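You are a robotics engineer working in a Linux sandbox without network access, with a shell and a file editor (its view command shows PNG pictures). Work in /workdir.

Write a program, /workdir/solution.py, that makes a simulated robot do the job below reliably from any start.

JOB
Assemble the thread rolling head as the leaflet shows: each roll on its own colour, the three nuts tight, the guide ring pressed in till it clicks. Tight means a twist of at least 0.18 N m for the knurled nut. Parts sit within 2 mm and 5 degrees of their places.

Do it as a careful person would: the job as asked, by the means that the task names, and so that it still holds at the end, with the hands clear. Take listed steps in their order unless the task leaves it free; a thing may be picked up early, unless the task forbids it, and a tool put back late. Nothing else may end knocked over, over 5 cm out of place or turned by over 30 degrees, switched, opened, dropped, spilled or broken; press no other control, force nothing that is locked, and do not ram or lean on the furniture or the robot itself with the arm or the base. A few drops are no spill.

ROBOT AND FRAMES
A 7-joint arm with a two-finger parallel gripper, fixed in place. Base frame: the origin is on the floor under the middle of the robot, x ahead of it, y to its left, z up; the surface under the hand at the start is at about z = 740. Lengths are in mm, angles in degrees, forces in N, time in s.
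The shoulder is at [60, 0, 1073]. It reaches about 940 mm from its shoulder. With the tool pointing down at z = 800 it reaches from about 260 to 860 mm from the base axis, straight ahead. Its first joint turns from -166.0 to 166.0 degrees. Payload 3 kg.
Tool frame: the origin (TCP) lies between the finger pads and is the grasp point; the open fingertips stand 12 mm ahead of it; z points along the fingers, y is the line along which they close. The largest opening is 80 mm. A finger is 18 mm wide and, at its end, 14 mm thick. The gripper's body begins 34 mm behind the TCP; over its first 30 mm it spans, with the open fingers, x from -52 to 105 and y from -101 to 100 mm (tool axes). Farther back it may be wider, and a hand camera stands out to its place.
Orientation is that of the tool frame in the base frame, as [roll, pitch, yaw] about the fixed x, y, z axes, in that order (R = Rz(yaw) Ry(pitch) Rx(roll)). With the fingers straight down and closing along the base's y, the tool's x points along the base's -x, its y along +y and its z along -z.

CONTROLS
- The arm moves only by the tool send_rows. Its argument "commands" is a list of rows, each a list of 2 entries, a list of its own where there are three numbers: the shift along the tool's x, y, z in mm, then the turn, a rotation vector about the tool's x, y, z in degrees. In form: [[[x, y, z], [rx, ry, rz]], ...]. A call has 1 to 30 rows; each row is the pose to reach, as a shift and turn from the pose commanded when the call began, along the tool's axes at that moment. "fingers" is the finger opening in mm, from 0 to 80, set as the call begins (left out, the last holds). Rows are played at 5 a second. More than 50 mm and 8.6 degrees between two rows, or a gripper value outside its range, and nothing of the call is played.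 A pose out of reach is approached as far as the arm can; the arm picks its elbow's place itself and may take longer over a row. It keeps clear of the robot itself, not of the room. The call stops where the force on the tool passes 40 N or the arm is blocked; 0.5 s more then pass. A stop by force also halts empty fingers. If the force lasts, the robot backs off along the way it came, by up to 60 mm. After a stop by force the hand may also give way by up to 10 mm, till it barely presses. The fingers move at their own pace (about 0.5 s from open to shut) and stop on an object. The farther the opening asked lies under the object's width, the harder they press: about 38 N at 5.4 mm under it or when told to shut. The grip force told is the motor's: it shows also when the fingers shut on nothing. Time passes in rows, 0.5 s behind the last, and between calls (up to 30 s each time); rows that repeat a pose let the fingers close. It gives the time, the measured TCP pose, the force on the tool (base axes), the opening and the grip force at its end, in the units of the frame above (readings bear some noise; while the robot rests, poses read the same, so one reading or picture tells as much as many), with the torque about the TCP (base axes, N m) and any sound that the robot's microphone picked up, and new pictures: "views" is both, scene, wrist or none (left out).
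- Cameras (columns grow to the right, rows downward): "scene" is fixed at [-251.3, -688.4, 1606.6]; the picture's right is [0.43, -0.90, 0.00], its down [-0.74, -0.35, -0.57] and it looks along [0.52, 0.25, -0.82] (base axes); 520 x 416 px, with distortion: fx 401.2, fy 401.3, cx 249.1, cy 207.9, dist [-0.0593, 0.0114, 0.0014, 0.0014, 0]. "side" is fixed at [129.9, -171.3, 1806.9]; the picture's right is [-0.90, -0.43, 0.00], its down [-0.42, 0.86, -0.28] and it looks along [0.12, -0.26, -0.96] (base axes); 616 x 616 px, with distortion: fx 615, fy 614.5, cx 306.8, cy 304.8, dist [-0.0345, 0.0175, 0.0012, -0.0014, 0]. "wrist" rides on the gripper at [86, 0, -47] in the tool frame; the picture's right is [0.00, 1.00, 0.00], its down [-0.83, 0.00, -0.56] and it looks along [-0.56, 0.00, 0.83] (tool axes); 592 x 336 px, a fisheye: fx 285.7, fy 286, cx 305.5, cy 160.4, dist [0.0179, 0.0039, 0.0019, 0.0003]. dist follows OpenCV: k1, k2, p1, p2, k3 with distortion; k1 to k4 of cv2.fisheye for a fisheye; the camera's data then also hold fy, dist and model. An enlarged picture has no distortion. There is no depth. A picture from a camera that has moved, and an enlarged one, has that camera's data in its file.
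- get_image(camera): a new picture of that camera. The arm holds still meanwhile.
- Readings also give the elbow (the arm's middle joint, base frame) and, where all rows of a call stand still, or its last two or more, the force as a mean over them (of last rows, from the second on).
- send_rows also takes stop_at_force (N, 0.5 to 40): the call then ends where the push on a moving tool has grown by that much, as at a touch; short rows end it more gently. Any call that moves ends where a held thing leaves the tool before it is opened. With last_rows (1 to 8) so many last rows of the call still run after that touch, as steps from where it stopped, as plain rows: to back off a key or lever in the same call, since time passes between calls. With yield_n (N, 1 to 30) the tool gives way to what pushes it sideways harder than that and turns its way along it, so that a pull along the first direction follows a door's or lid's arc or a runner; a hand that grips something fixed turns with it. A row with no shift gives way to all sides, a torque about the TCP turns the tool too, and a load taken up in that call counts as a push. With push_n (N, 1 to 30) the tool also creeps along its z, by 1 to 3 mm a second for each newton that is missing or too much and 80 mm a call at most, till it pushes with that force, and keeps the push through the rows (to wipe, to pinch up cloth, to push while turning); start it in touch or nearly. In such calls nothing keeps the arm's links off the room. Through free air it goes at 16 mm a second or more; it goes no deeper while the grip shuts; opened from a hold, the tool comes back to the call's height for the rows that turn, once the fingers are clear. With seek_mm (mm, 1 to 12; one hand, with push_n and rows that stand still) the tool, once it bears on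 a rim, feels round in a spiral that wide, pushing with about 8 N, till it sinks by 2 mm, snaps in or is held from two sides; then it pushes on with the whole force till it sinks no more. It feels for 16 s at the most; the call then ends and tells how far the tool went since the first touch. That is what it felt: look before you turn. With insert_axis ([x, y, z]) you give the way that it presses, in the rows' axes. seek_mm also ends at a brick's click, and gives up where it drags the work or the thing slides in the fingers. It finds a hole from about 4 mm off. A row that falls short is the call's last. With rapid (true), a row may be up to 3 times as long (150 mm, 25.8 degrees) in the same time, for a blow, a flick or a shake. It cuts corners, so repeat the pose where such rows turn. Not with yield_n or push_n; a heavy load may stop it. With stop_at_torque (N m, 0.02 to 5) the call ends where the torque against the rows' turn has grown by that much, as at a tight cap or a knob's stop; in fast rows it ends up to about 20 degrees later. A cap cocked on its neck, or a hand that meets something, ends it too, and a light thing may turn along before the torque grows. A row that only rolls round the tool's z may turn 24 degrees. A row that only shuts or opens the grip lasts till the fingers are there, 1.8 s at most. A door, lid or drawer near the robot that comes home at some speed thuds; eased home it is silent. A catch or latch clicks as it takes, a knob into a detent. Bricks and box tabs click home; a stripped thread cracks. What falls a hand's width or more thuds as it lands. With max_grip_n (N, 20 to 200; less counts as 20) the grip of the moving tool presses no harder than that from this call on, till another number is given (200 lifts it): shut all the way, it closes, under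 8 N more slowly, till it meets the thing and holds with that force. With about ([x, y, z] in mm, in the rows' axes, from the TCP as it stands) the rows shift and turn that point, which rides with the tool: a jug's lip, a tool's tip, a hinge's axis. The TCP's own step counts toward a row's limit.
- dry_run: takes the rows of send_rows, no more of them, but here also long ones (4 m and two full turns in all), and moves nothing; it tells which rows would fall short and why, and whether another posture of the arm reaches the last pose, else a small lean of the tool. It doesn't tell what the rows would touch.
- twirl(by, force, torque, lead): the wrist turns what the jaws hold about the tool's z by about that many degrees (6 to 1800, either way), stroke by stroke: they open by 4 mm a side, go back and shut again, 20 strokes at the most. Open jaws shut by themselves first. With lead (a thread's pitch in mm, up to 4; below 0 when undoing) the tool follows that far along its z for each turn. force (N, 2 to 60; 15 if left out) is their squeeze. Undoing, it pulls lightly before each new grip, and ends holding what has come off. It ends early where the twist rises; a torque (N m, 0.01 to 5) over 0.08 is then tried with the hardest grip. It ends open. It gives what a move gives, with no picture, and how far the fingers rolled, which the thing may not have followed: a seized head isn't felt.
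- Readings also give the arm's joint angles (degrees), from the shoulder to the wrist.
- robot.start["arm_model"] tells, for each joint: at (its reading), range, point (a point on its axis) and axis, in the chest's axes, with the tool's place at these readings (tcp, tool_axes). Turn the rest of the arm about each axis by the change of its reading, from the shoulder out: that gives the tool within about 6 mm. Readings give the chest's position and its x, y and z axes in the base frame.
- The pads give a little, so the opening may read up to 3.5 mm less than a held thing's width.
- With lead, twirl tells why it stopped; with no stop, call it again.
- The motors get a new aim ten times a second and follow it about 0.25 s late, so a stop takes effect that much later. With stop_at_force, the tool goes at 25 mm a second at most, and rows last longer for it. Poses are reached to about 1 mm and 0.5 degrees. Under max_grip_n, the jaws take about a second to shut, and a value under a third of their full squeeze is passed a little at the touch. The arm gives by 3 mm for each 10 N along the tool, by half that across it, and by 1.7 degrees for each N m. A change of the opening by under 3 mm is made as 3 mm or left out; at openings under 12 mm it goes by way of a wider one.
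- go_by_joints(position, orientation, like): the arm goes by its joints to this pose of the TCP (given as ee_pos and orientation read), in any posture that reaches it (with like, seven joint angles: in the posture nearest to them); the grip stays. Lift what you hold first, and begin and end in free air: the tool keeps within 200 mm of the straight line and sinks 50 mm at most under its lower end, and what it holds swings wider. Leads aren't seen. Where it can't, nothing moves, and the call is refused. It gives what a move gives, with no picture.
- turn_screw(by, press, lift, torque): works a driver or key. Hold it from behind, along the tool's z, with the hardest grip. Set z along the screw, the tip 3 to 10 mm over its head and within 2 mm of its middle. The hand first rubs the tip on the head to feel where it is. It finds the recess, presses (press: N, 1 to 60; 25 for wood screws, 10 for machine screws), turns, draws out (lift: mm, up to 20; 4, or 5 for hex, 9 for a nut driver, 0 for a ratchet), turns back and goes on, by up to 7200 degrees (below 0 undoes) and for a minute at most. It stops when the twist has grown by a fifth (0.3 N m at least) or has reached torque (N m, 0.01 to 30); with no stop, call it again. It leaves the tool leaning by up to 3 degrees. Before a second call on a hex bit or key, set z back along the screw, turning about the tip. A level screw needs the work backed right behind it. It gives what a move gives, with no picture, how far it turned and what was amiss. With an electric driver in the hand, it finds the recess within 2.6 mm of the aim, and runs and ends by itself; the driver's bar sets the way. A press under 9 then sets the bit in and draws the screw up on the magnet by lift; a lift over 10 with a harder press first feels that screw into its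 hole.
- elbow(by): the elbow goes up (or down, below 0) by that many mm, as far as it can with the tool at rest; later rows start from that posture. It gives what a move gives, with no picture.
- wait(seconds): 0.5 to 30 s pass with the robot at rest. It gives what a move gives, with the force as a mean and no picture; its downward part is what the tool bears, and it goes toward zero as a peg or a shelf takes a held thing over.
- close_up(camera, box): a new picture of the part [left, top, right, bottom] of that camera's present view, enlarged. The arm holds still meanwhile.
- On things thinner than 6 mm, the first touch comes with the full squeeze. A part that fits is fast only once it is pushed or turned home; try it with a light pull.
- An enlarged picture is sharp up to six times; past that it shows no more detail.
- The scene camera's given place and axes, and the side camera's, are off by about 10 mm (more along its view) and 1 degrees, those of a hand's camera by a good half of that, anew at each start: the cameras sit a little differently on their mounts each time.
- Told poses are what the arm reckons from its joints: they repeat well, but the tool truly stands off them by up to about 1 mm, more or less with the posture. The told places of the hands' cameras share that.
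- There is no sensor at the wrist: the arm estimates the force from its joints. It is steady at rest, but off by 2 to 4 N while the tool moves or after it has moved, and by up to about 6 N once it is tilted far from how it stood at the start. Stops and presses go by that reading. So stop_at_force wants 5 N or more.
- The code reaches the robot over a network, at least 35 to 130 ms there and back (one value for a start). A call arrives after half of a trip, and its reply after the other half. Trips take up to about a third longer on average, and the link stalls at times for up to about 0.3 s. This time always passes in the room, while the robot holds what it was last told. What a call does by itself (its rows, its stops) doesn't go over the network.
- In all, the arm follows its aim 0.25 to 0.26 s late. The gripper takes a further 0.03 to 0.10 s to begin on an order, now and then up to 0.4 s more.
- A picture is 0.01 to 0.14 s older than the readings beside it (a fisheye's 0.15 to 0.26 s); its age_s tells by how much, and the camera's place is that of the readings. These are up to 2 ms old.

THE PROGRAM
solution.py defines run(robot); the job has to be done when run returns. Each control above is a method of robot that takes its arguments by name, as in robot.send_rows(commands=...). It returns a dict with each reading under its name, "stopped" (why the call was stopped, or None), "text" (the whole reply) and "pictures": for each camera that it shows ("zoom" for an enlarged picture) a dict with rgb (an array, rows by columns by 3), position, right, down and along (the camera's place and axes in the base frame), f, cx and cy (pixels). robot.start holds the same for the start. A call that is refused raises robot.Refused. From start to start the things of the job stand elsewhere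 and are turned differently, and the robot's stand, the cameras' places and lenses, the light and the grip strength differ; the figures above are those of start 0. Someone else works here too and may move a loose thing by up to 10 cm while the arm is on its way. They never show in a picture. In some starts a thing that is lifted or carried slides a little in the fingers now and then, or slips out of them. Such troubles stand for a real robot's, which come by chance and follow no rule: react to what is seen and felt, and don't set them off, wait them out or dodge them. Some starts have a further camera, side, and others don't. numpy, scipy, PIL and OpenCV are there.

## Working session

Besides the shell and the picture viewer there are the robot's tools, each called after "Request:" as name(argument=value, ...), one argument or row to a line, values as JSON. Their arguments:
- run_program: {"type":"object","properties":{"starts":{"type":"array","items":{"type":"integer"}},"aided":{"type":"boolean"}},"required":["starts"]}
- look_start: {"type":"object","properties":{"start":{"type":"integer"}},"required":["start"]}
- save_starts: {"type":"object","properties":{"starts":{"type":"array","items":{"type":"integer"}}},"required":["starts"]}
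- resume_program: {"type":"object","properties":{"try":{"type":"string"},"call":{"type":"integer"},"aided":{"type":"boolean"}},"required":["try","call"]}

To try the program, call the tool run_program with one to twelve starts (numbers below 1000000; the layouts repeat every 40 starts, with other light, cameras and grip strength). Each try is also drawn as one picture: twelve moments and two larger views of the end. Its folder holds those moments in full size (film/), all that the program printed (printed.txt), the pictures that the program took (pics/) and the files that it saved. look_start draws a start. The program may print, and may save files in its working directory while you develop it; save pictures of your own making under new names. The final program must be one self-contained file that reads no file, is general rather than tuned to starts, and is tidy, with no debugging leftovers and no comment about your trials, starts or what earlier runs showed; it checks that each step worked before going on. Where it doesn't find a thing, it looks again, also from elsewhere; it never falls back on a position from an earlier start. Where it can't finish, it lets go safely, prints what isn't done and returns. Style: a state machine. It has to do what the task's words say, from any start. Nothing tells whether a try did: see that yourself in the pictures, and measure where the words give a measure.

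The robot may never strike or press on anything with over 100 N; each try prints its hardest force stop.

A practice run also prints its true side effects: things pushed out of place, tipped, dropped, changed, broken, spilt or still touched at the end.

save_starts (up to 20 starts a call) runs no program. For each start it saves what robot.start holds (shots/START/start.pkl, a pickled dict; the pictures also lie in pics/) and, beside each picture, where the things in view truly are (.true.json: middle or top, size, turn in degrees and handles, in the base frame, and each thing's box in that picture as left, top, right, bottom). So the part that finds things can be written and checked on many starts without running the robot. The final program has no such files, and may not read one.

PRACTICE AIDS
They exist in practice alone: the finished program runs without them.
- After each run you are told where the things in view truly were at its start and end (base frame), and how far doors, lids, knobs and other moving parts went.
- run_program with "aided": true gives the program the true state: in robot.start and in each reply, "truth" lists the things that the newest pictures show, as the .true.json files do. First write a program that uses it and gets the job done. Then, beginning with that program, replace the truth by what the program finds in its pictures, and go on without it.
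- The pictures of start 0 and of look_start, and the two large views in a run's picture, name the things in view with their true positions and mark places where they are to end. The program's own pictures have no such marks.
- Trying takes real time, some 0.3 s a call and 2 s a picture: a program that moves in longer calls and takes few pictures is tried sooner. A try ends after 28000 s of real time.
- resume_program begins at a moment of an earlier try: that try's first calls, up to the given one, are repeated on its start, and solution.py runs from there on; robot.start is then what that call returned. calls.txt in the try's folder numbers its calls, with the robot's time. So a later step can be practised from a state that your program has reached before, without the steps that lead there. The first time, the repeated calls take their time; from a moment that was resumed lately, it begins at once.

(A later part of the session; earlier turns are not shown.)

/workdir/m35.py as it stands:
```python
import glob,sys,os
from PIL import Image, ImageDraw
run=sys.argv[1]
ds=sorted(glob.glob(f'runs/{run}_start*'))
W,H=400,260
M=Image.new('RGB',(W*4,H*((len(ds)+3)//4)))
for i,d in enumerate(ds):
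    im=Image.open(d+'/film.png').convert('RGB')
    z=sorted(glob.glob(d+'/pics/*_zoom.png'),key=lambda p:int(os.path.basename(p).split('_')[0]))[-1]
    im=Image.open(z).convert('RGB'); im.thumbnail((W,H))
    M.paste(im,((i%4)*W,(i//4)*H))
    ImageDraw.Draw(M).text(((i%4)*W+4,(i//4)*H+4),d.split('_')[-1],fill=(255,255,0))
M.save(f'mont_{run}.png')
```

View /workdir/runs/036_start38/film.png

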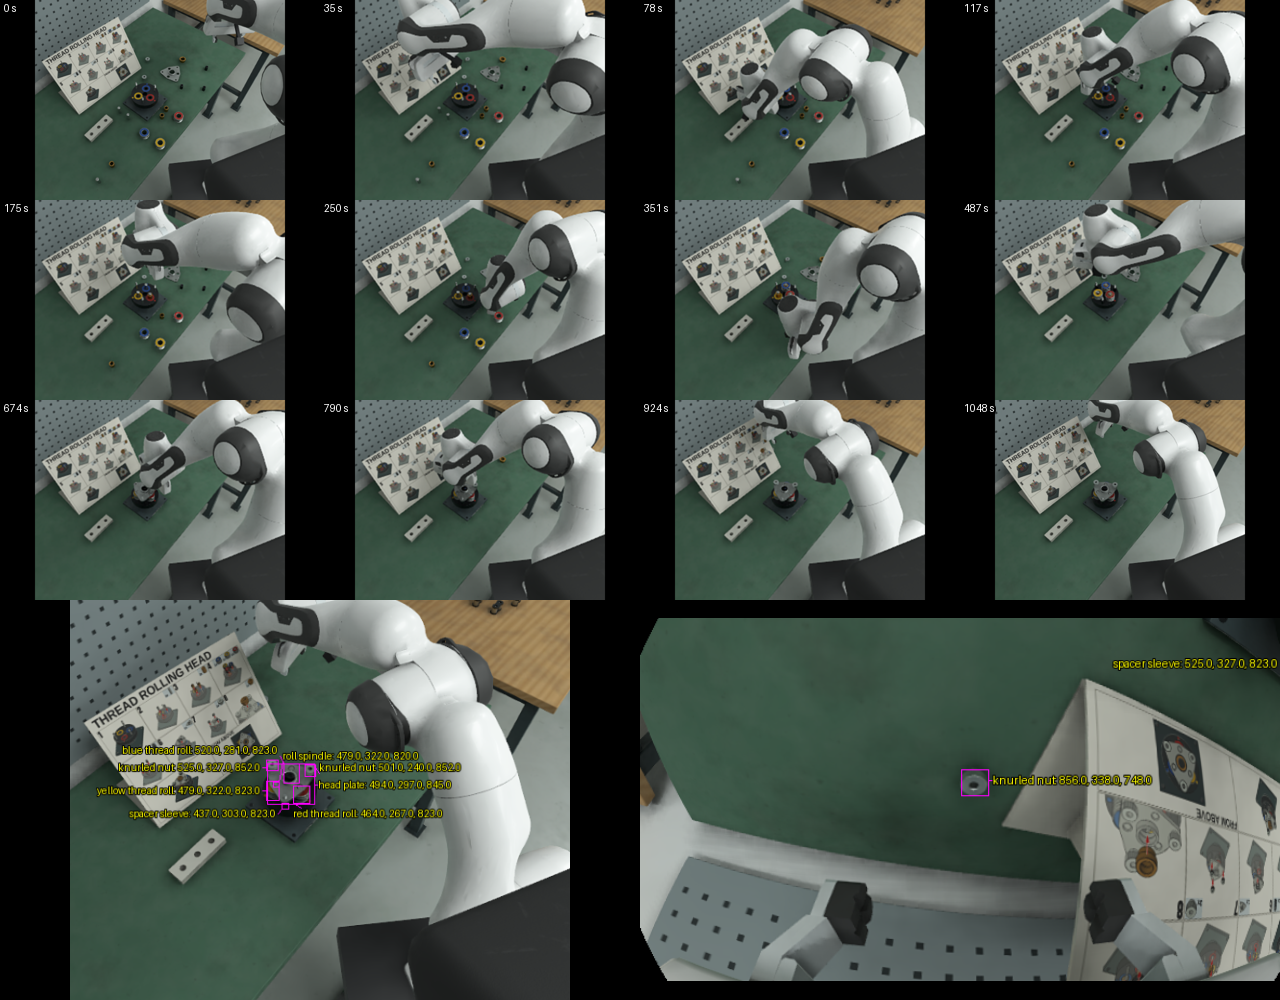

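```bash
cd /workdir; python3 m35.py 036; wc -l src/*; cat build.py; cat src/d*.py
```

```text
   117 src/a_head.py
   200 src/b_vision.py
   396 src/c_parts.py
   237 src/d_bench.py
   194 src/e_arm.py
   721 src/f_machine.py
    50 src/x1.py
    26 src/x2.py
    20 src/x3.py
    50 src/x_drop.py
    55 src/x_drop_old.py
     2 src/x_one.py
     2 src/x_short.py
    37 src/x_twist.py
    50 src/xbase.py
    61 src/xvis.py
   111 src/z_dev.py
  2329 total
import sys,re
parts=['a_head','b_vision','c_parts','d_bench','e_arm','f_machine']
src=''.join(open(f'/workdir/src/{p}.py').read() for p in parts)
if __name__=='__main__':
    if sys.argv[1:]==['final']:
        src=''.join(l for l in src.splitlines(True) if not re.match(r'\s*(print\(f?"  |self\.report\()',l))
    else:
        for extra in sys.argv[1:]: src+='\n\n'+open(f'/workdir/src/{extra}.py').read()
    compile(src,'solution.py','exec')
    open('/workdir/solution.py','w').write(src)
# ---------------------------------------------------------------- the bench

BASE_HALF, BASE_HEIGHT = 80.0, 13.0
NECK_RADIUS, FACE_THICKNESS = 40.0, 30.0
LEAFLET_WIDTH, LEAFLET_LENGTH, LEAFLET_SLOPE = 420.0, 300.0, 51.0
CLUTTER_HEIGHT = 18.0
HAND = np.vstack([box_points((-22, -101, -55), (22, 101, -34), 11), box_points((-32, -103, -105), (32, 103, -55), 16),
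                  box_points((-53, -24, -92), (-25, 24, -42), 12), box_points((66, -18, -76), (106, 18, -36), 12),
                  box_points((25, -8, -105), (75, 8, -60), 16), box_points((-48, -90, -170), (48, 48, -105), 32)])


def wrist_at(tool):
    """Where the wrist's middle lies when the arm stretches toward this tool pose."""
    along = tool[:3, 2]
    flange = tool[:3, 3] - FLANGE * along
    outward = flange - SHOULDER
    return flange - 88 * unit(outward - (outward @ along) * along)


def reachable(tool):
    """Whether the elbow and the wrist keep off their stops at this tool pose."""
    wrist = wrist_at(tool) - SHOULDER
    span = np.linalg.norm(wrist)
    if not 230 < span < 712:
        return False
    at_wrist = np.arccos((span ** 2 + FOREARM ** 2 - UPPER_ARM ** 2) / (2 * span * FOREARM))
    forearm_dip = at_wrist - np.arcsin(wrist[2] / span)
    lean = np.arctan2(tool[:3, 2] @ unit(wrist * [1, 1, 0]), -tool[2, 2])
    return np.degrees(forearm_dip + lean) < 98


def prism_gap(level_gap, points, top):
    rise = points[:, 2] - top
    return np.where((level_gap > 0) & (rise > 0), np.hypot(level_gap, rise), np.maximum(level_gap, rise))


def cylinder_gap(points, centre, radius, top):
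    return prism_gap(apart(points, centre) - radius, points, top)


class Bench:
    """What is known of the bench: the head, the leaflet, the mat, the parts and other clutter."""
    STEP = 2.0

    def __init__(self, body):
        self.body = body
        self.z = body[2, 3] - FACE_HEIGHT
        self.studs = apply(body, polar(STUD_CIRCLE, 60 + 120 * np.arange(3)))
        self.loose, self.fitted, self.clutter = [], [], []
        self.leaflet = None
        self.grid = level_grid(body[:3, 3] - 660, body[:3, 3] + 660, self.z, self.STEP)
        self.bare, self.white, self.table = np.zeros((3, *self.grid.shape[:2]), bool)
        self.clutter_gap = np.full(self.bare.shape, 1e3, np.float32)

    def cells(self, table, points):
        index = np.round((points[..., :2] - self.grid[0, 0, :2]) / self.STEP).astype(int)
        index = np.clip(index, 0, min(table.shape) - 1)
        return table[index[..., 1], index[..., 0]]

    def solids(self):
        """The head with all that is fitted to it, as prisms: the points round each, its bottom and its top."""
        rim, centre = np.arange(0, 360, 15), self.body[:3, 3]
        yield apply(self.body, polar(np.sqrt(2) * BASE_HALF, (45, 135, 225, 315))), self.z, self.z + BASE_HEIGHT
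        yield centre + polar(NECK_RADIUS, rim), self.z + BASE_HEIGHT, centre[2]
        yield centre + polar(FACE_RADIUS, rim), centre[2] - FACE_THICKNESS, centre[2]
        for stud in self.studs:
            yield stud + polar(STUD_RADIUS, rim), stud[2], stud[2] + STUD_LENGTH
        for part in self.fitted:
            yield part.middle + polar(part.kind.radius, rim), max(part.bottom, centre[2]), part.top
            if part.kind is PLATE:
                yield part.outline, part.bottom, part.bottom + PLATE_THICKNESS

    def hide_above(self, view, level):
        """Hides the leaflet, and what stands out of the head over this level; gives the view."""
        for points, bottom, top in self.solids():
            if top > level + 2:
                view.hide(np.vstack([points * [1, 1, 0] + z * Z for z in (max(bottom, level + 2), top)]), 2)
        if self.leaflet:
            place, half = self.leaflet
            sheet = box_points((0, -half, 0), (LEAFLET_LENGTH, half, 0), 20) @ turn(Y, -LEAFLET_SLOPE).T
            view.hide(apply(place, np.vstack([sheet, sheet * [1, 1, 0]])))
        return view

    def ledges(self):
        """The levels on which a part may come to rest on the head, each with places that cover it."""
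        kinds = [part.kind for part in self.fitted]
        if PLATE in kinds:
            upper = [SLEEVE.height + PLATE_THICKNESS]
        else:
            upper = [0, ROLLS[0].height] if ROLLS[0] in kinds else [0]
        base = [(x, y) for x in (-66, -22, 22, 66) for y in (-66, -22, 22, 66) if np.hypot(x, y) > NECK_RADIUS]
        face = [(x, y) for x in (-44, 0, 44) for y in (-44, 0, 44)]
        for height, places in [(BASE_HEIGHT - FACE_HEIGHT, base)] + [(height, face) for height in upper]:
            yield self.body[2, 3] + height, apply(self.body, [(x, y, height) for x, y in places])

    def map_ground(self, view):
        """Enters where the view shows bare mat, and where something pale."""
        self.hide_above(view, self.z - 2)
        looks = materials(view)
        pixels = view.project(self.grid)
        steep = apart(self.grid, view.position) < 1.5 * (view.position[2] - self.z)
        self.bare |= steep & (sample(looks["mat"], pixels) > 0.6)
        self.white |= steep & (sample(looks["steel"], pixels) > 0.6)

    def map_fixtures(self):
        """Finds the table's outline and the leaflet's foot; tells whether the leaflet was seen."""
        mat = patch_areas(ndimage.binary_opening(self.bare, iterations=3)) * self.STEP ** 2 > 3e4
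        if not mat.any():
            return False
        outline = cv2.convexHull(np.argwhere(mat)[:, ::-1].astype(np.int32))
        self.table = cv2.fillConvexPoly(np.zeros(mat.shape, np.uint8), outline, 1) > 0
        solid = ndimage.binary_opening(self.white & ~self.bare, iterations=2)
        border = self.grid[solid & ndimage.binary_dilation(mat, iterations=2)] - self.body[:3, 3]
        best, leaflet = 110, None
        for yaw in bearing(self.body[:3, 0]) + 180 + np.arange(-50, 50, 0.5):
            back, across, _ = (border @ turn(Z, yaw)).T
            counts, edges = np.histogram(back, np.arange(110, 330, 2))
            counts = np.convolve(counts, np.ones(2), "valid")
            if counts.max() > best:
                best, depth = counts.max(), edges[counts.argmax() + 1]
                foot = np.sort(across[abs(back - depth) < 3])
                inside = np.searchsorted(foot, foot + LEAFLET_WIDTH + 4) - np.arange(len(foot))
                ends = foot[inside.argmax()], foot[inside.argmax() + inside.max() - 1]
                middle = self.body[:3, 3] + turn(Z, yaw) @ [depth - 2, np.mean(ends), -FACE_HEIGHT]
                leaflet = pose(middle, turn(Z, yaw)), LEAFLET_WIDTH - min(ends[1] - ends[0], LEAFLET_WIDTH) / 2
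        self.leaflet = leaflet
        return leaflet is not None

    def map_clutter(self):
        """Enters the pale things that are no parts."""
        solid = self.white & ~self.bare & self.table
        for part in self.loose:
            solid &= apart(self.grid, part.middle) > part.kind.extent + 5
        solid = patch_areas(ndimage.binary_opening(solid, iterations=2)) * self.STEP ** 2 > 1500
        labels, count = ndimage.label(solid)
        self.clutter = [self.grid[labels == label] + CLUTTER_HEIGHT * Z for label in range(1, count + 1)]
        if count:
            self.clutter_gap = ndimage.distance_transform_edt(~solid) * self.STEP - self.STEP / 2

    def observe(self, view, lost=None):
        """Brings the list of loose parts up to date with the view, and with guesses at a lost kind of part."""
        self.hide_above(view, self.z - 2)
        looks = materials(view)
        self.loose = [part for part in self.loose
                      if part.lying or sample(looks["mat"], view.project(part.face_points())).mean() < 0.8]
        for part in filter(self.may_stand, sight_parts(view, looks, self.z)):
            rivals = [other for other in self.loose if overlap(part, other)]
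            if all(not other.checked and other.sureness < part.sureness for other in rivals):
                self.enter(part)
        if lost:
            shapes = [part.outline for part in self.loose if part.checked]
            shapes += [np.vstack([top, top - CLUTTER_HEIGHT * Z]) for top in self.clutter]
            known = np.any([view.hidden] + [view.mask(points, 3) for points in shapes], 0)
            self.loose += [guess for guess in sight_strays(lost, view, looks, self.z, known)
                           if self.cells(self.table, guess.middle)
                           and not any(overlap(guess, other) for other in self.loose if other.kind is lost)]

    def enter(self, part):
        self.loose = [other for other in self.loose if not overlap(part, other)] + [part]

    def with_only(self, *parts):
        """The bench as it would be with no other loose parts on it."""
        bench = copy(self)
        bench.loose = list(parts)
        return bench

    def forget(self, part):
        self.loose = [other for other in self.loose if other is not part]

    def admits(self, part, slack):
        """Whether the part could be where it seems to be, without sinking into the bench, the head or a known part."""
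        depths = [self.z - part.bottom, -self.base_gap(part.outline).min(),
                  min(self.body[2, 3] - part.bottom, FACE_RADIUS - apart(part.middle, self.body[:3, 3]),
                      part.top - self.body[2, 3] + FACE_THICKNESS)]
        depths += [2 + min(other.top - part.bottom,
                           other.kind.radius + part.kind.radius - apart(part.middle, other.middle))
                   for other in self.loose if other.checked and other.kind is not part.kind]
        return max(depths) < slack

    def may_stand(self, part):
        rim = part.middle * [1, 1, 0] + polar(part.kind.radius - 3, np.arange(0, 360, 45), self.z + 1)
        return self.cells(self.table, rim).all() and min(self.base_gap(rim).min(), self.leaflet_gap(rim).min()) > 0

    def open_places(self, extent, near):
        """Bare places for a part of this extent, away from other things and the table's edge; the nearest first."""
        places = self.grid[::10, ::10].reshape(-1, 3)
        rims = places[:, None] + polar(extent + 25, np.arange(0, 360, 20))
        margin = self.cells(ndimage.distance_transform_edt(self.table), places) * self.STEP - extent
        good = self.cells(self.bare, rims).all(1) & (self.gap(places + Z) > extent + 30) & (margin > 25)
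        cost = (apart(places, near) + 4 * np.maximum(80 - margin, 0)
                + 3 * np.maximum(210 - apart(places, self.body[:3, 3]), 0)
                + 5 * np.maximum(abs(apart(places, SHOULDER) - 590) - 115, 0))
        return places[good][np.argsort(cost[good])]

    def leaflet_gap(self, points):
        if self.leaflet is None:
            return np.full(len(points), 1e3)
        place, half = self.leaflet
        back, across, up = apply(np.linalg.inv(place), points).T
        cos, sin, _ = polar(1, LEAFLET_SLOPE)
        along = np.clip(back * cos + up * sin, 0, LEAFLET_LENGTH)
        front = np.where(up * cos > back * sin, np.hypot(back - along * cos, up - along * sin),
                         np.maximum(up - LEAFLET_LENGTH * sin, up * cos - back * sin))
        side = abs(across) - half
        return np.where((front > 0) & (side > 0), np.hypot(front, side), np.maximum(front, side))

    def base_gap(self, points):
        local = abs(apply(np.linalg.inv(self.body), points)[:, :2]) - BASE_HALF
        return prism_gap(np.linalg.norm(np.maximum(local, 0), axis=1) + np.minimum(local.max(1), 0),
                         points, self.z + BASE_HEIGHT)

    def gap(self, points, ignore=None):
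        """Each point's distance from the nearest thing on the bench."""
        gaps = [self.leaflet_gap(points), self.base_gap(points),
                cylinder_gap(points, self.body[:3, 3], FACE_RADIUS, self.body[2, 3]),
                prism_gap(self.cells(self.clutter_gap, points), points, self.z + CLUTTER_HEIGHT)]
        gaps += [cylinder_gap(points, stud, STUD_RADIUS, stud[2] + STUD_LENGTH) for stud in self.studs]
        for part in self.loose + self.fitted:
            if part is not ignore:
                gaps.append(cylinder_gap(points, part.middle, part.spread, part.top))
                if part.kind is PLATE:
                    gaps.append(cylinder_gap(points, part.middle, PLATE_REACH, part.frame[2, 3] + PLATE_THICKNESS))
        return np.min(gaps, 0)

    def height_over(self, tool, opening):
        """How far the hand could sink and still keep clear of the bench's top."""
        fingers = apply(tool, np.vstack(finger_points(opening)))
        return min(fingers[:, 2].min() - 1, apply(tool, HAND)[:, 2].min() - 6) - self.z

    def room(self, tool, opening, ignore=None):
        """The room round the fingers, and that round the rest of the hand and the forearm."""
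        wrist = wrist_at(tool)
        arm = np.vstack([apply(tool, -FLANGE * Z), wrist + np.arange(0, 250, 50)[:, None] * unit(SHOULDER - wrist)])
        return (self.gap(apply(tool, np.vstack(finger_points(opening))), ignore).min(),
                min(self.gap(apply(tool, HAND)).min(), self.gap(arm).min() - 60))
```

View /workdir/mont_036.png

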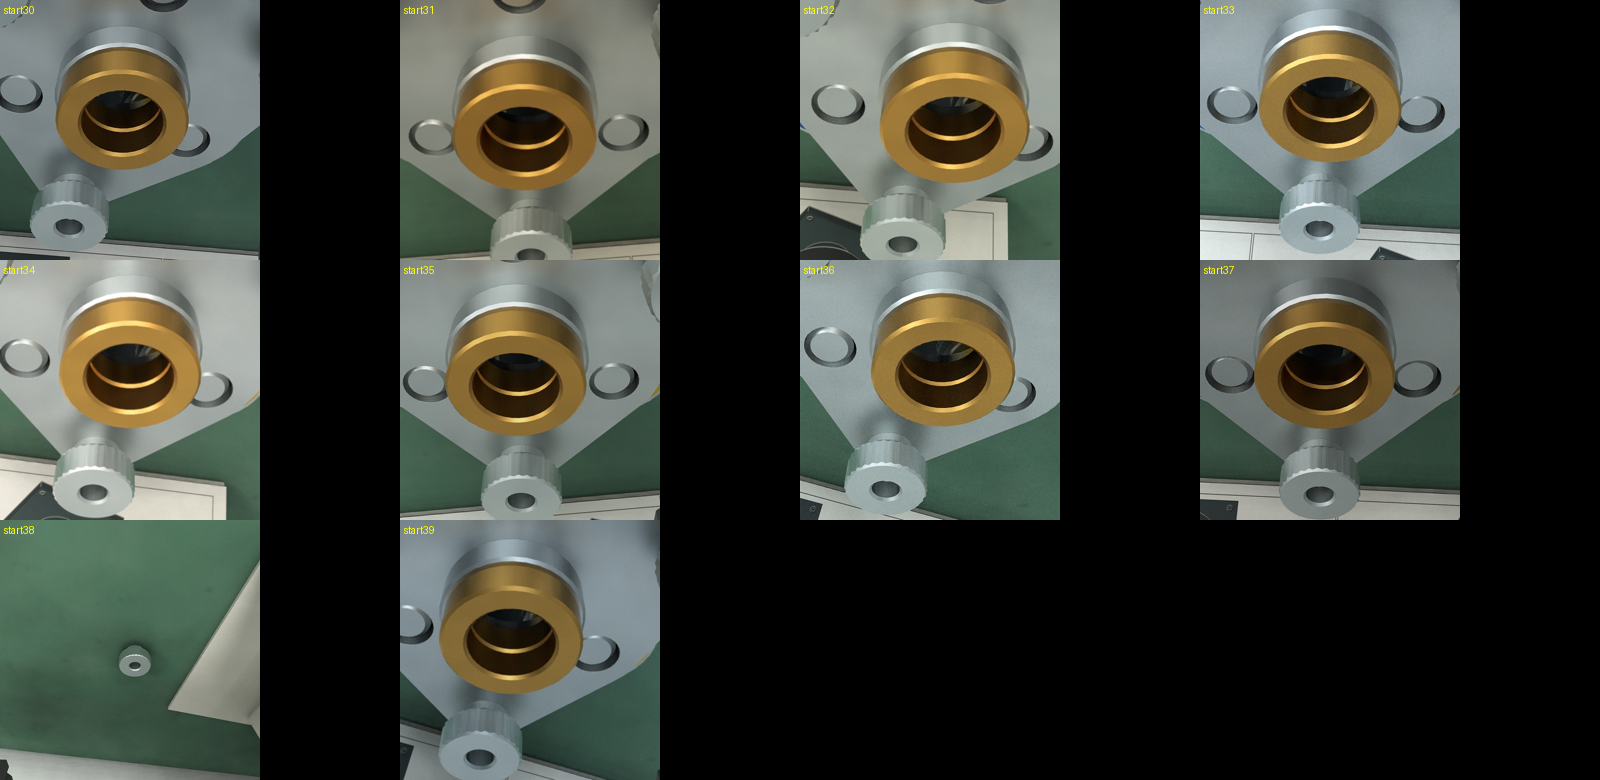

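```bash
cd /workdir; sed -n 1,100p src/f_machine.py; sed -n 135,500p src/f_machine.py
```

```text
# ---------------------------------------------------------------- the job

CRUISE_HEIGHT = 195.0   # of the empty hand over the bench
CARRY_HEIGHT = 112.0    # of the hand with a part, away from the head
BERTH = 150.0           # from the head's axis, for parts that are carried past it
THREAD_PITCH = 1.25
TIGHT_TWIST = 0.24      # N m
STROKE = (165.0, -70.0)     # the headings between which the hand turns a nut
FIRM_TURN = 60.0        # the last turn on a seated nut, long enough for the fingers to slip
RIGHTING_LEAN = 22      # the lean with which a fallen part is taken, to be swung upright
STEEPEST_LEAN = 70      # the other way, with which it is then set down
PATIENCE = 100          # states to pass through for one part; a setback counts as several
HEADINGS = np.arange(-90, 181, 10)
FAVOURITES = (20, 130, -70)     # headings for a first try and for further ones
LEANS = (0, -10, 10, -20, 16, RIGHTING_LEAN, -25, 26, -30, 32, -35, -40, -47, -54)


@dataclass(eq=False)
class Step:
    """One part to fit: where it is to end, and the level at which it first meets the head."""
    kind: Kind
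    seat: np.ndarray
    mouth: float


def leaflet_steps(body):
    def steps(kinds, circle, first, foot, mouth):
        return [Step(kind, body @ pose(polar(circle, first + 120 * i, foot)), body[2, 3] + mouth)
                for i, kind in enumerate(kinds)]

    spindle_top = SPINDLE.height - SEAT_DEPTH
    plate_top = SLEEVE.height + PLATE_THICKNESS
    boss_top = SLEEVE.height + PLATE.height
    return (steps(3 * [SPINDLE], SEAT_CIRCLE, 0, -SEAT_DEPTH, 0)
            + steps(3 * [BUSH], SEAT_CIRCLE, 0, 0, spindle_top)
            + steps(ROLLS, SEAT_CIRCLE, 0, 0, spindle_top)
            + steps(3 * [SLEEVE], STUD_CIRCLE, 60, 0, STUD_LENGTH)
            + steps([PLATE], 0, 0, SLEEVE.height, STUD_LENGTH)
            + steps(3 * [NUT], STUD_CIRCLE, 60, plate_top, STUD_LENGTH)
            + steps([RING], 0, 0, boss_top - RING.shoulder + 0.3, boss_top))


def ways_past(centre, start, goal):
    """Level ways from start to goal, as places close together: round the centre on either side, or else straight."""
    first, last = bearing(start - centre), bearing(goal - centre)
    leave, enter = (np.degrees(np.arccos(min(BERTH / apart(end, centre), 0.87))) for end in (start, goal))
    sweeps = sorted((wrap(last - first), wrap(last - first) - 360 * np.sign(wrap(last - first))), key=abs)
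    arcs = []
    if leave + enter < abs(sweeps[0]) and min(apart(start, centre), apart(goal, centre)) > SEAT_CIRCLE / 2:
        arcs = [centre + polar(BERTH, first + np.sign(sweep) * np.linspace(leave, abs(sweep) - enter, 12))
                for sweep in sweeps if abs(sweep) < 250]
    for arc in arcs + [()]:
        corners = np.array([start, *arc, goal]) * [1, 1, 0]
        marks = along_way(corners)
        steps = np.linspace(0, marks[-1], int(marks[-1] / 25) + 2)
        yield np.array([np.interp(steps, marks, column) for column in corners.T]).T


@dataclass
class Grasp:
    """A way to take a part: by its wall near the top, or a fallen one by its two ends."""
    part: Part
    heading: float
    lean: float = 0.0
    bank: float = 0.0
    cost: float = 0.0
    by_ends: bool = False
    ahead: float = 0.0      # how far the fingers stand off the part's middle, along the heading

    @cached_property
    def tool(self):
        part, kind = self.part, self.part.kind
        place = part.middle if self.by_ends else apply(part.frame, (kind.height - kind.grip_depth / 2) * Z)
        tips = max(part.top - kind.grip_depth if part.upright or self.by_ends else place[2] - 12, part.bottom + 1.5)
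        cos, sin, _ = polar(1, abs(self.lean))
        tool = hand_pose(np.r_[place[:2], tips + FINGERTIP * cos + 9 * sin], self.heading, self.lean, self.bank)
        return shifted(tool, polar(self.ahead, azimuth(place) + self.heading))

    @cached_property
    def span(self):
        """The least opening at which the fingers pass the part."""
        if not self.part.lying:
            return self.part.kind.width
        return 2 * abs(apply(np.linalg.inv(self.tool), self.part.outline)[:, 1]).max()

    def onto(self, part):
        """The same grasp for the part as it has been measured anew."""
        spin = wrap(bearing(part.frame[:3, 2]) - bearing(self.part.frame[:3, 2])) if part.lying else 0
        return replace(self, part=part, heading=self.heading + spin)

    def hold(self, tool):
        """The part's frame in the tool's, once the pads have turned it square to themselves."""
        part = Part(self.part.kind, np.linalg.inv(tool) @ self.part.frame)
        axis = part.frame[:3, 2]
        spin = Rotation.align_vectors(axis * (Y if self.by_ends else X + Z), axis)[0].as_matrix()
        part = Part(part.kind, swung(part.frame, spin, part.middle - (part.middle @ axis) * axis))
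        return shifted(part.frame, -part.middle * Y)


def grasps(part):
        self.grasp = None       # the way to take it
        self.opening = 80.0
        self.yaw = self.short = 0   # see plan_fit
        self.begin_step()

    def begin_step(self):
        self.patience = PATIENCE
        self.setbacks = 0
        self.placed = False     # whether the part was felt to go into its place
        self.thread = NUT.rest  # how far a nut still stands over its seat
        self.tight = False

    @property
    def step(self):
        return self.steps[0]

    def run(self):
        state = self.find_head
        while state:
            self.patience -= 1
            try:
                state = state() if self.patience > 0 else self.give_up()
            except (Trouble, ValueError, self.robot.Refused) as trouble:
                print(f"{state.__name__}: {trouble}")
                self.setbacks += 1
                self.patience -= 4
                state = self.recover if self.steps else self.give_up
        if self.steps:
            print("Not done; still to be fitted:", ", ".join(step.kind.name for step in self.steps))
        else:
            print("The head is assembled.")

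    # ------------------------------------------------------------ getting about

    def travel(self, goal, **options):
        """Goes to the goal over the top of everything on the bench."""
        def waypoint(tool, z):
            radius = apart(tool[:3, 3], SHOULDER)
            inward = polar(np.clip(radius, 360, 740) - radius, azimuth(tool[:3, 3]))
            return shifted(at_height(tool, max(z, tool[2, 3])), inward)

        if self.held is None:
            self.arm.unwind()
        for z in BENCH_Z + CRUISE_HEIGHT + np.arange(0, 150, 30):
            route = [at_height(self.arm.aim, max(z, self.arm.aim[2, 3])), waypoint(self.arm.aim, z),
                     waypoint(goal, z), at_height(goal, max(z, goal[2, 3]))]
            poses = [tool for leg in zip(route, route[1:]) for tool in between(*leg)]
            if not self.bench or min(self.bench.leaflet_gap(apply(tool, HAND)).min() for tool in poses) > 15:
                break
        self.arm.move(*route, goal, **options)

    def convey(self, goal):
        """Takes the held part to the goal: low over the bench and not across the head, where the way is clear."""
        bench, start, centre = self.bench, self.arm.aim, self.body[:3, 3]
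        load = np.vstack([HAND, *finger_points(self.arm.width), Part(self.part.kind, self.held).outline])
        hang = max(tool[2, 3] - apply(tool, load)[:, 2].min() for tool in (start, goal))
        low, high = bench.z + CARRY_HEIGHT, centre[2] + STUD_LENGTH + 25 + hang
        for way in ways_past(centre, start[:3, 3], goal[:3, 3]):
            marks = along_way(way)
            to_head = abs(marks[:, None] - marks[apart(way, centre) < BERTH - 20]).min(1, initial=np.inf)
            way[:, 2] = low + (high - low) * ramp(to_head, 130, 10)
            ends = at_height(start, max(way[0, 2], start[2, 3])), at_height(goal, max(way[-1, 2], goal[2, 3]))
            if all(reachable(tool) and bench.gap(apply(tool, load)).min() > 12 and bench.room(tool, 0)[1] > 12
                   for tool in between(*ends, way[1:-1])):
                print("  convey", round(marks[-1]), round(apart(start[:3, 3], goal[:3, 3])))
                return self.arm.move(*ends, goal, via=way[1:-1])
        print("  convey high")
        return self.travel(goal)

    def rise(self):
        """Goes straight up to the height of travel, or as far as the arm can."""
        with suppress(OutOfReach):
            self.arm.move(at_height(self.arm.aim, max(self.arm.aim[2, 3], BENCH_Z + CRUISE_HEIGHT)))

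    def look_at(self, target, heading, span, half, leans=(-20, -10, 0, 10, -30)):
        """A picture of the target with the first of the leans that is in reach, or None."""
        for lean in leans:
            tool = viewing_pose(target, heading, lean, span)
            if reachable(tool) and not (self.bench and self.bench.room(tool, 80)[1] < 20):
                with suppress(OutOfReach):
                    self.travel(tool, fingers=80)
                    return self.arm.look(target, half)
        return None

    # ------------------------------------------------------------ getting to know the bench

    def overview_pictures(self):
        """The fixed cameras' pictures; after these, new ones with the arm elsewhere."""
        yield from (View(picture) for name, picture in self.robot.start["pictures"].items() if name != "wrist")
        for around in (0, -45, -90, 45, 90):
            yield self.look_at(SHOULDER * [1, 1, 0] + polar(560, around, BENCH_Z), 0, 480, 165)
            yield View(self.robot.get_image(camera="scene")["pictures"]["scene"])

    def find_head(self):
        for view in filter(None, self.overviews):
            self.body = find_body(view, BENCH_Z + FACE_HEIGHT, (-500, -1000), (1000, 1000))
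            if self.body is not None:
                return self.calibrate
        return self.give_up

    def calibrate(self):
        """Measures the head's pose and the hand camera's mount from views of the coloured seats."""
        sightings = []
        for heading, lean, span in ((0, -20, 300), (0, -30, 200), (-90, -10, 190), (0, 5, 200), (100, -10, 190),
                                    (50, -20, 200), (-45, 0, 200), (150, 0, 200)):
            centre = self.body[:3, 3]
            view = self.look_at(centre, heading, span, 130 if span > 250 else 100, (lean,))
            body = view and find_body(view, centre[2], centre - 110, centre + 110)
            if body is not None:
                self.body = body
                pixels = [seat_pixel(view, apply(body, polar(SEAT_CIRCLE, 120 * i)), colour)
                          for i, colour in enumerate(COLOURS)]
                if all(pixel is not None for pixel in pixels):
                    sightings.append((view, self.arm.tool, np.array(pixels)))
            elif view and not sightings:
                break
            if len(sightings) == 5:
                break
        if len(sightings) < 3:
            raise Trouble("the coloured seats are not seen well")
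        mount, body, misfit = solve_mount(sightings, self.body)
        print("  calibration", len(sightings), round(misfit, 2), body[:3, 3].round(1))
        if misfit > 2:
            raise Trouble("the views of the seats disagree")
        self.arm.mount, self.body = mount, body
        self.bench = Bench(body)
        self.steps = leaflet_steps(body)
        return self.survey

    def bench_views(self, rounds):
        """Pictures that cover the bench; each further round takes them from other sides."""
        lookouts = ([(-25, across, 0) for across in (345, 115, -115, -345)],
                    [(70, across, 60) for across in (-460, -230, 0, 230, 460)],
                    [(-110, across, -60) for across in (520, 300, 0, -300, -520)])
        for forward, across, aside in (lookout for index in rounds for lookout in lookouts[index]):
            target = apply(self.body, [forward, across, -FACE_HEIGHT])
            heading = wrap(bearing(self.body[:3, 0]) + 180 - azimuth(target) + aside)
            view = self.look_at(target, np.clip(heading, -90, 150), 430, 160)
            if view:
                yield view

    def survey(self):
        """Maps the bench, until the leaflet and all the parts are seen."""
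        views = []
        for index in range(3):
            views += self.bench_views([index])
            for view in views:
                self.bench.map_ground(view)
            mapped = self.bench.map_fixtures()
            for view in views:
                self.bench.observe(view)
            if mapped and not any(self.missing(kind, self.bench.loose) for kind in KINDS):
                break
        self.bench.loose = [replace(part, checked=True) for part in self.bench.loose]
        self.bench.map_clutter()
        print("  survey", index, mapped, len(self.bench.loose))
        return self.choose

    def doubt(self, part):
        return sum(apart(part.middle, place) < 10 for place in self.doubts)

    def missing(self, kind, parts):
        """Whether the parts hold fewer of this kind than are still needed."""
        return sum(part.kind is kind for part in parts) < sum(step.kind is kind for step in self.steps)

    def at_hand(self):
        """The parts that would do for the present step."""
        return [part for part in self.bench.loose if part.kind is self.step.kind and part.checked]

    def views_round(self, place, headings, half, span=280):
        views = (self.look_at(place, heading, span, half, (0, -10, -20, 10, -30)) for heading in headings)
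        return filter(None, views)

    def inspect(self, place):
        """Looks from three sides whether the part that is needed is at this place on the bench."""
        views = list(islice(self.views_round(place, (0, 75, -75, 35, -35, 150), 100), 3))
        for view in views:
            self.bench.hide_above(view, self.bench.z + BASE_HEIGHT)
        self.take_note(views, [place], 16, 0.4)

    def take_note(self, views, places, reach, least_match):
        """Enters the needed part if the views show it round these places."""
        part = views and locate(self.step.kind, views, places, reach, self.bench.admits)
        if part and part.sureness > least_match:
            self.bench.enter(replace(part, frame=shifted(part.frame, max(self.bench.z - part.bottom, 0) * Z)))

    # Each scan pauses after every piece of its work, so that the search can end as soon as the part is found.

    def scan_nearby(self, place):
        for view in self.views_round(place, np.roll((0, 120, -80), self.setbacks), 160, 330):
            yield self.bench.observe(view, self.step.kind)

    def scan_head(self):
        views, headings = [], np.array([-90, 0, 90, 180]) + 20 * (self.setbacks % 3 - 1)
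        for view in self.views_round(self.body[:3, 3] - 40 * Z, headings, 140):
            views.append(view)
            self.bench.observe(deepcopy(view), self.step.kind)
        for level, places in self.bench.ledges():
            yield
            self.take_note([self.bench.hide_above(deepcopy(view), level) for view in views], places, 22, 0.5)
        yield

    def scan_clutter(self):
        for top in self.bench.clutter:
            places = np.unique(np.round(top / [44, 44, 1]) * [44, 44, 1], axis=0)
            if len(places) < 16:
                yield self.take_note(list(self.views_round(top.mean(0), (0, 75, -75), 130)), places, 22, 0.5)

    def scan_bench(self, rounds):
        for view in self.bench_views(rounds):
            yield self.bench.observe(view, self.step.kind)

    def search(self):
        """Looks for a part that is not where it was thought to be: under the hand, on the head, all over the bench."""
        kind, place, inspected = self.step.kind, at_height(self.arm.tool, self.bench.z)[:3, 3], []
        scans = [self.scan_nearby(place), self.scan_head()][::-1 if apart(place, self.body[:3, 3]) < BERTH - 20 else 1]
        for _ in chain([None], *scans, self.scan_bench([0]), self.scan_clutter(), self.scan_bench([1, 2])):
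            guesses = [part for part in self.bench.loose if part.kind is kind and not part.checked]
            for guess in sorted(guesses, key=lambda part: -part.sureness):
                self.bench.forget(guess)
                if self.missing(kind, self.at_hand()) and not any(apart(guess.middle, seen) < 12 for seen in inspected):
                    inspected.append(guess.middle)
                    self.inspect(guess.frame[:3, 3])
            if not self.missing(kind, self.at_hand()):
                return self.choose
        if self.at_hand():
            return self.choose
        self.patience -= PATIENCE // 3
        raise Trouble(f"no {kind.name} is seen")

    # ------------------------------------------------------------ picking up

    def choose(self):
        if not self.at_hand():
            return self.search
        self.part = min(self.at_hand(),
                        key=lambda part: (self.doubt(part), not part.upright, apart(part.middle, self.body[:3, 3])))
        return self.approach

    def plan_grasp(self, bench):
        """The cheapest grasp, and the opening for it, that leaves room round the hand; or None."""
        best, plan = -np.inf, None
        retry = self.doubt(self.part) % len(FAVOURITES)
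        for grasp in grasps(self.part):
            if 46 - grasp.cost < best or not all(reachable(shifted(grasp.tool, rise * Z)) for rise in (0, 100, 170)):
                continue
            for slack in (16, 9, 5):
                opening = grasp.span + slack
                if opening > 80 or bench.height_over(grasp.tool, opening) < 0:
                    continue
                fingers, hand = bench.room(grasp.tool, opening, self.part)
                merit = (3 * min(fingers, 6) + min(hand, 20) - 20 * max(5 - hand, 0) + slack / 2 - grasp.cost
                         - abs(grasp.heading - FAVOURITES[retry]) / (12 if retry else 60))
                if fingers > 0.5 and hand > 2 and merit > best:
                    best, plan = merit, (grasp, opening)
        return plan

    def make_room(self):
        """Turns to the loose part that is most in the way of the hand, to move it off."""
        plan = self.plan_grasp(self.bench.with_only())
        if plan is None:
            raise Trouble(f"there is no room to take the {self.part.kind.name}")
        grasp, opening = plan
        self.part = min((part for part in self.bench.loose if part is not self.part),
                        key=lambda part: min(self.bench.with_only(part).room(grasp.tool, opening)))
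        self.patience -= 4
        return self.approach

    def approach(self):
        """Goes over the part and measures from close by where it is."""
        bench, kind = self.bench, self.part.kind
        plan = self.plan_grasp(bench)
        if plan is None:
            return self.make_room
        grasp, self.opening = plan
        part = grasp.part
        self.travel(at_height(grasp.tool, part.top + FINGERTIP + 40), fingers=self.opening)
        view = self.arm.look(part.middle, 165 if kind is PLATE else 130)
        edges = Edges(view)
        if part.upright:
            match, frame = edges.fit_standing(kind, part.frame)
        else:
            spins = (turn(Z, angle) for angle in range(-12, 13, 4))
            match, frame = edges.fit_fallen(kind, [swung(part.frame, spin, part.middle) for spin in spins])
        print(f"  near {match:.2f}", (frame - part.frame)[:2, 3].round(1), round(grasp.heading), grasp.lean, grasp.bank, round(part.tilt))
        if match < (0.3 if part.upright else 0.24):
            raise Trouble(f"the {kind.name} is not where it was")
        bench.forget(self.part)
        bench.observe(view)
        self.part = Part(kind, frame)
        bench.enter(self.part)
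        self.grasp = grasp.onto(self.part)
        return self.grip if min(bench.room(self.grasp.tool, self.opening, self.part)) > -0.5 else self.approach

    def grip(self):
        arm, part, tool = self.arm, self.part, self.grasp.tool
        arm.move(at_height(tool, part.top + FINGERTIP + 12))
        if arm.lower(arm.aim[2, 3] - tool[2, 3], 10, 4):
            raise Trouble("the fingers met something")
        arm.fingers(0)
        if not arm.grips(part.kind.height if self.grasp.by_ends else part.kind.width):
            raise Trouble(f"the fingers do not hold the {part.kind.name}")
        self.held = self.grasp.hold(arm.tool)
        self.bench.forget(part)
        return self.carry if self.ready_to_fit() else self.relay

    def holding(self):
        return self.held is not None and self.arm.shut and self.arm.width > 9

    def ready_to_fit(self):
        """Whether the held part is the one that is needed, and stands upright under an upright hand."""
        return self.part.kind is self.step.kind and angle_between(self.held[:3, 2], -Z) < 5

    def plan_lean(self):
        """The lean and the tool's height that set the held part down most nearly upright, and its tilt at rest."""
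        options = []
        hand = np.vstack([HAND, *finger_points(self.opening)])
        for lean in sorted(range(-STEEPEST_LEAN, 41), key=abs):
            tool = pose(np.zeros(3), hand_axes(0, lean))
            part = Part(self.part.kind, tool @ self.held)
            drop = max(part.bottom - apply(tool, hand)[:, 2].min() + 1.5, 0)
            rest = 90 * round(part.tilt / 90)
            rank = drop > 3.5 or abs(part.tilt - rest) > part.kind.steady_tilt, rest, round(abs(part.tilt - rest))
            options.append((rank, lean, drop - part.bottom, rest))
        return min(options, key=lambda option: option[0])[1:]

    def plan_place(self):
        """The tool's pose for putting the held part on an open place nearby, best one where it is easy to take."""
        def roomy(tool):
            return (reachable(tool) and reachable(at_height(tool, BENCH_Z + CRUISE_HEIGHT))
                    and min(bench.room(tool, self.opening)) > 12)

        bench, kind, makeshift = self.bench, self.part.kind, []
        lean, height, tilt = self.plan_lean()
        for spot in bench.open_places(kind.extent, self.arm.tool[:3, 3]):
            for tool in filter(roomy, (hand_pose(spot + height * Z, heading, lean) for heading in (0, 40, -40))):
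                part = Part(kind, tool @ self.held)
                part = Part(kind, resting(kind, np.r_[part.middle[:2], bench.z], tilt, bearing(part.frame[:3, 2])))
                if any(roomy(grasp.tool) for grasp in grasps(part) if not grasp.cost):
                    return tool
                makeshift.append(tool)
        if not makeshift:
            raise Trouble("there is no free place on the bench")
        return makeshift[0]

    def set_down(self):
        """Puts the held part down; gives the place on the bench under it."""
        arm, tool = self.arm, self.plan_place()
        print("  set down", round(angle_between(tool[:3, 2], -Z)), tool[:3, 3].round(), round(heading_of(tool)))
        self.convey(shifted(tool, 20 * Z))
        arm.lower(20.5, 7, 1.5)
        place = at_height(tool @ self.held, self.bench.z)[:3, 3]
        self.held = None
        arm.release(self.opening)
        arm.move(shifted(arm.aim, 45 * Z))
        return place

    def relay(self):
        """Sets down a part that was in the way, or that the upright hand could not take as it lay."""
        place = self.set_down()
        self.part = Part(self.part.kind, pose(place), checked=self.part.upright)
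        self.bench.enter(self.part)
        if self.part.kind is not self.step.kind:
            return self.choose
        return self.approach if self.part.checked else self.search
```

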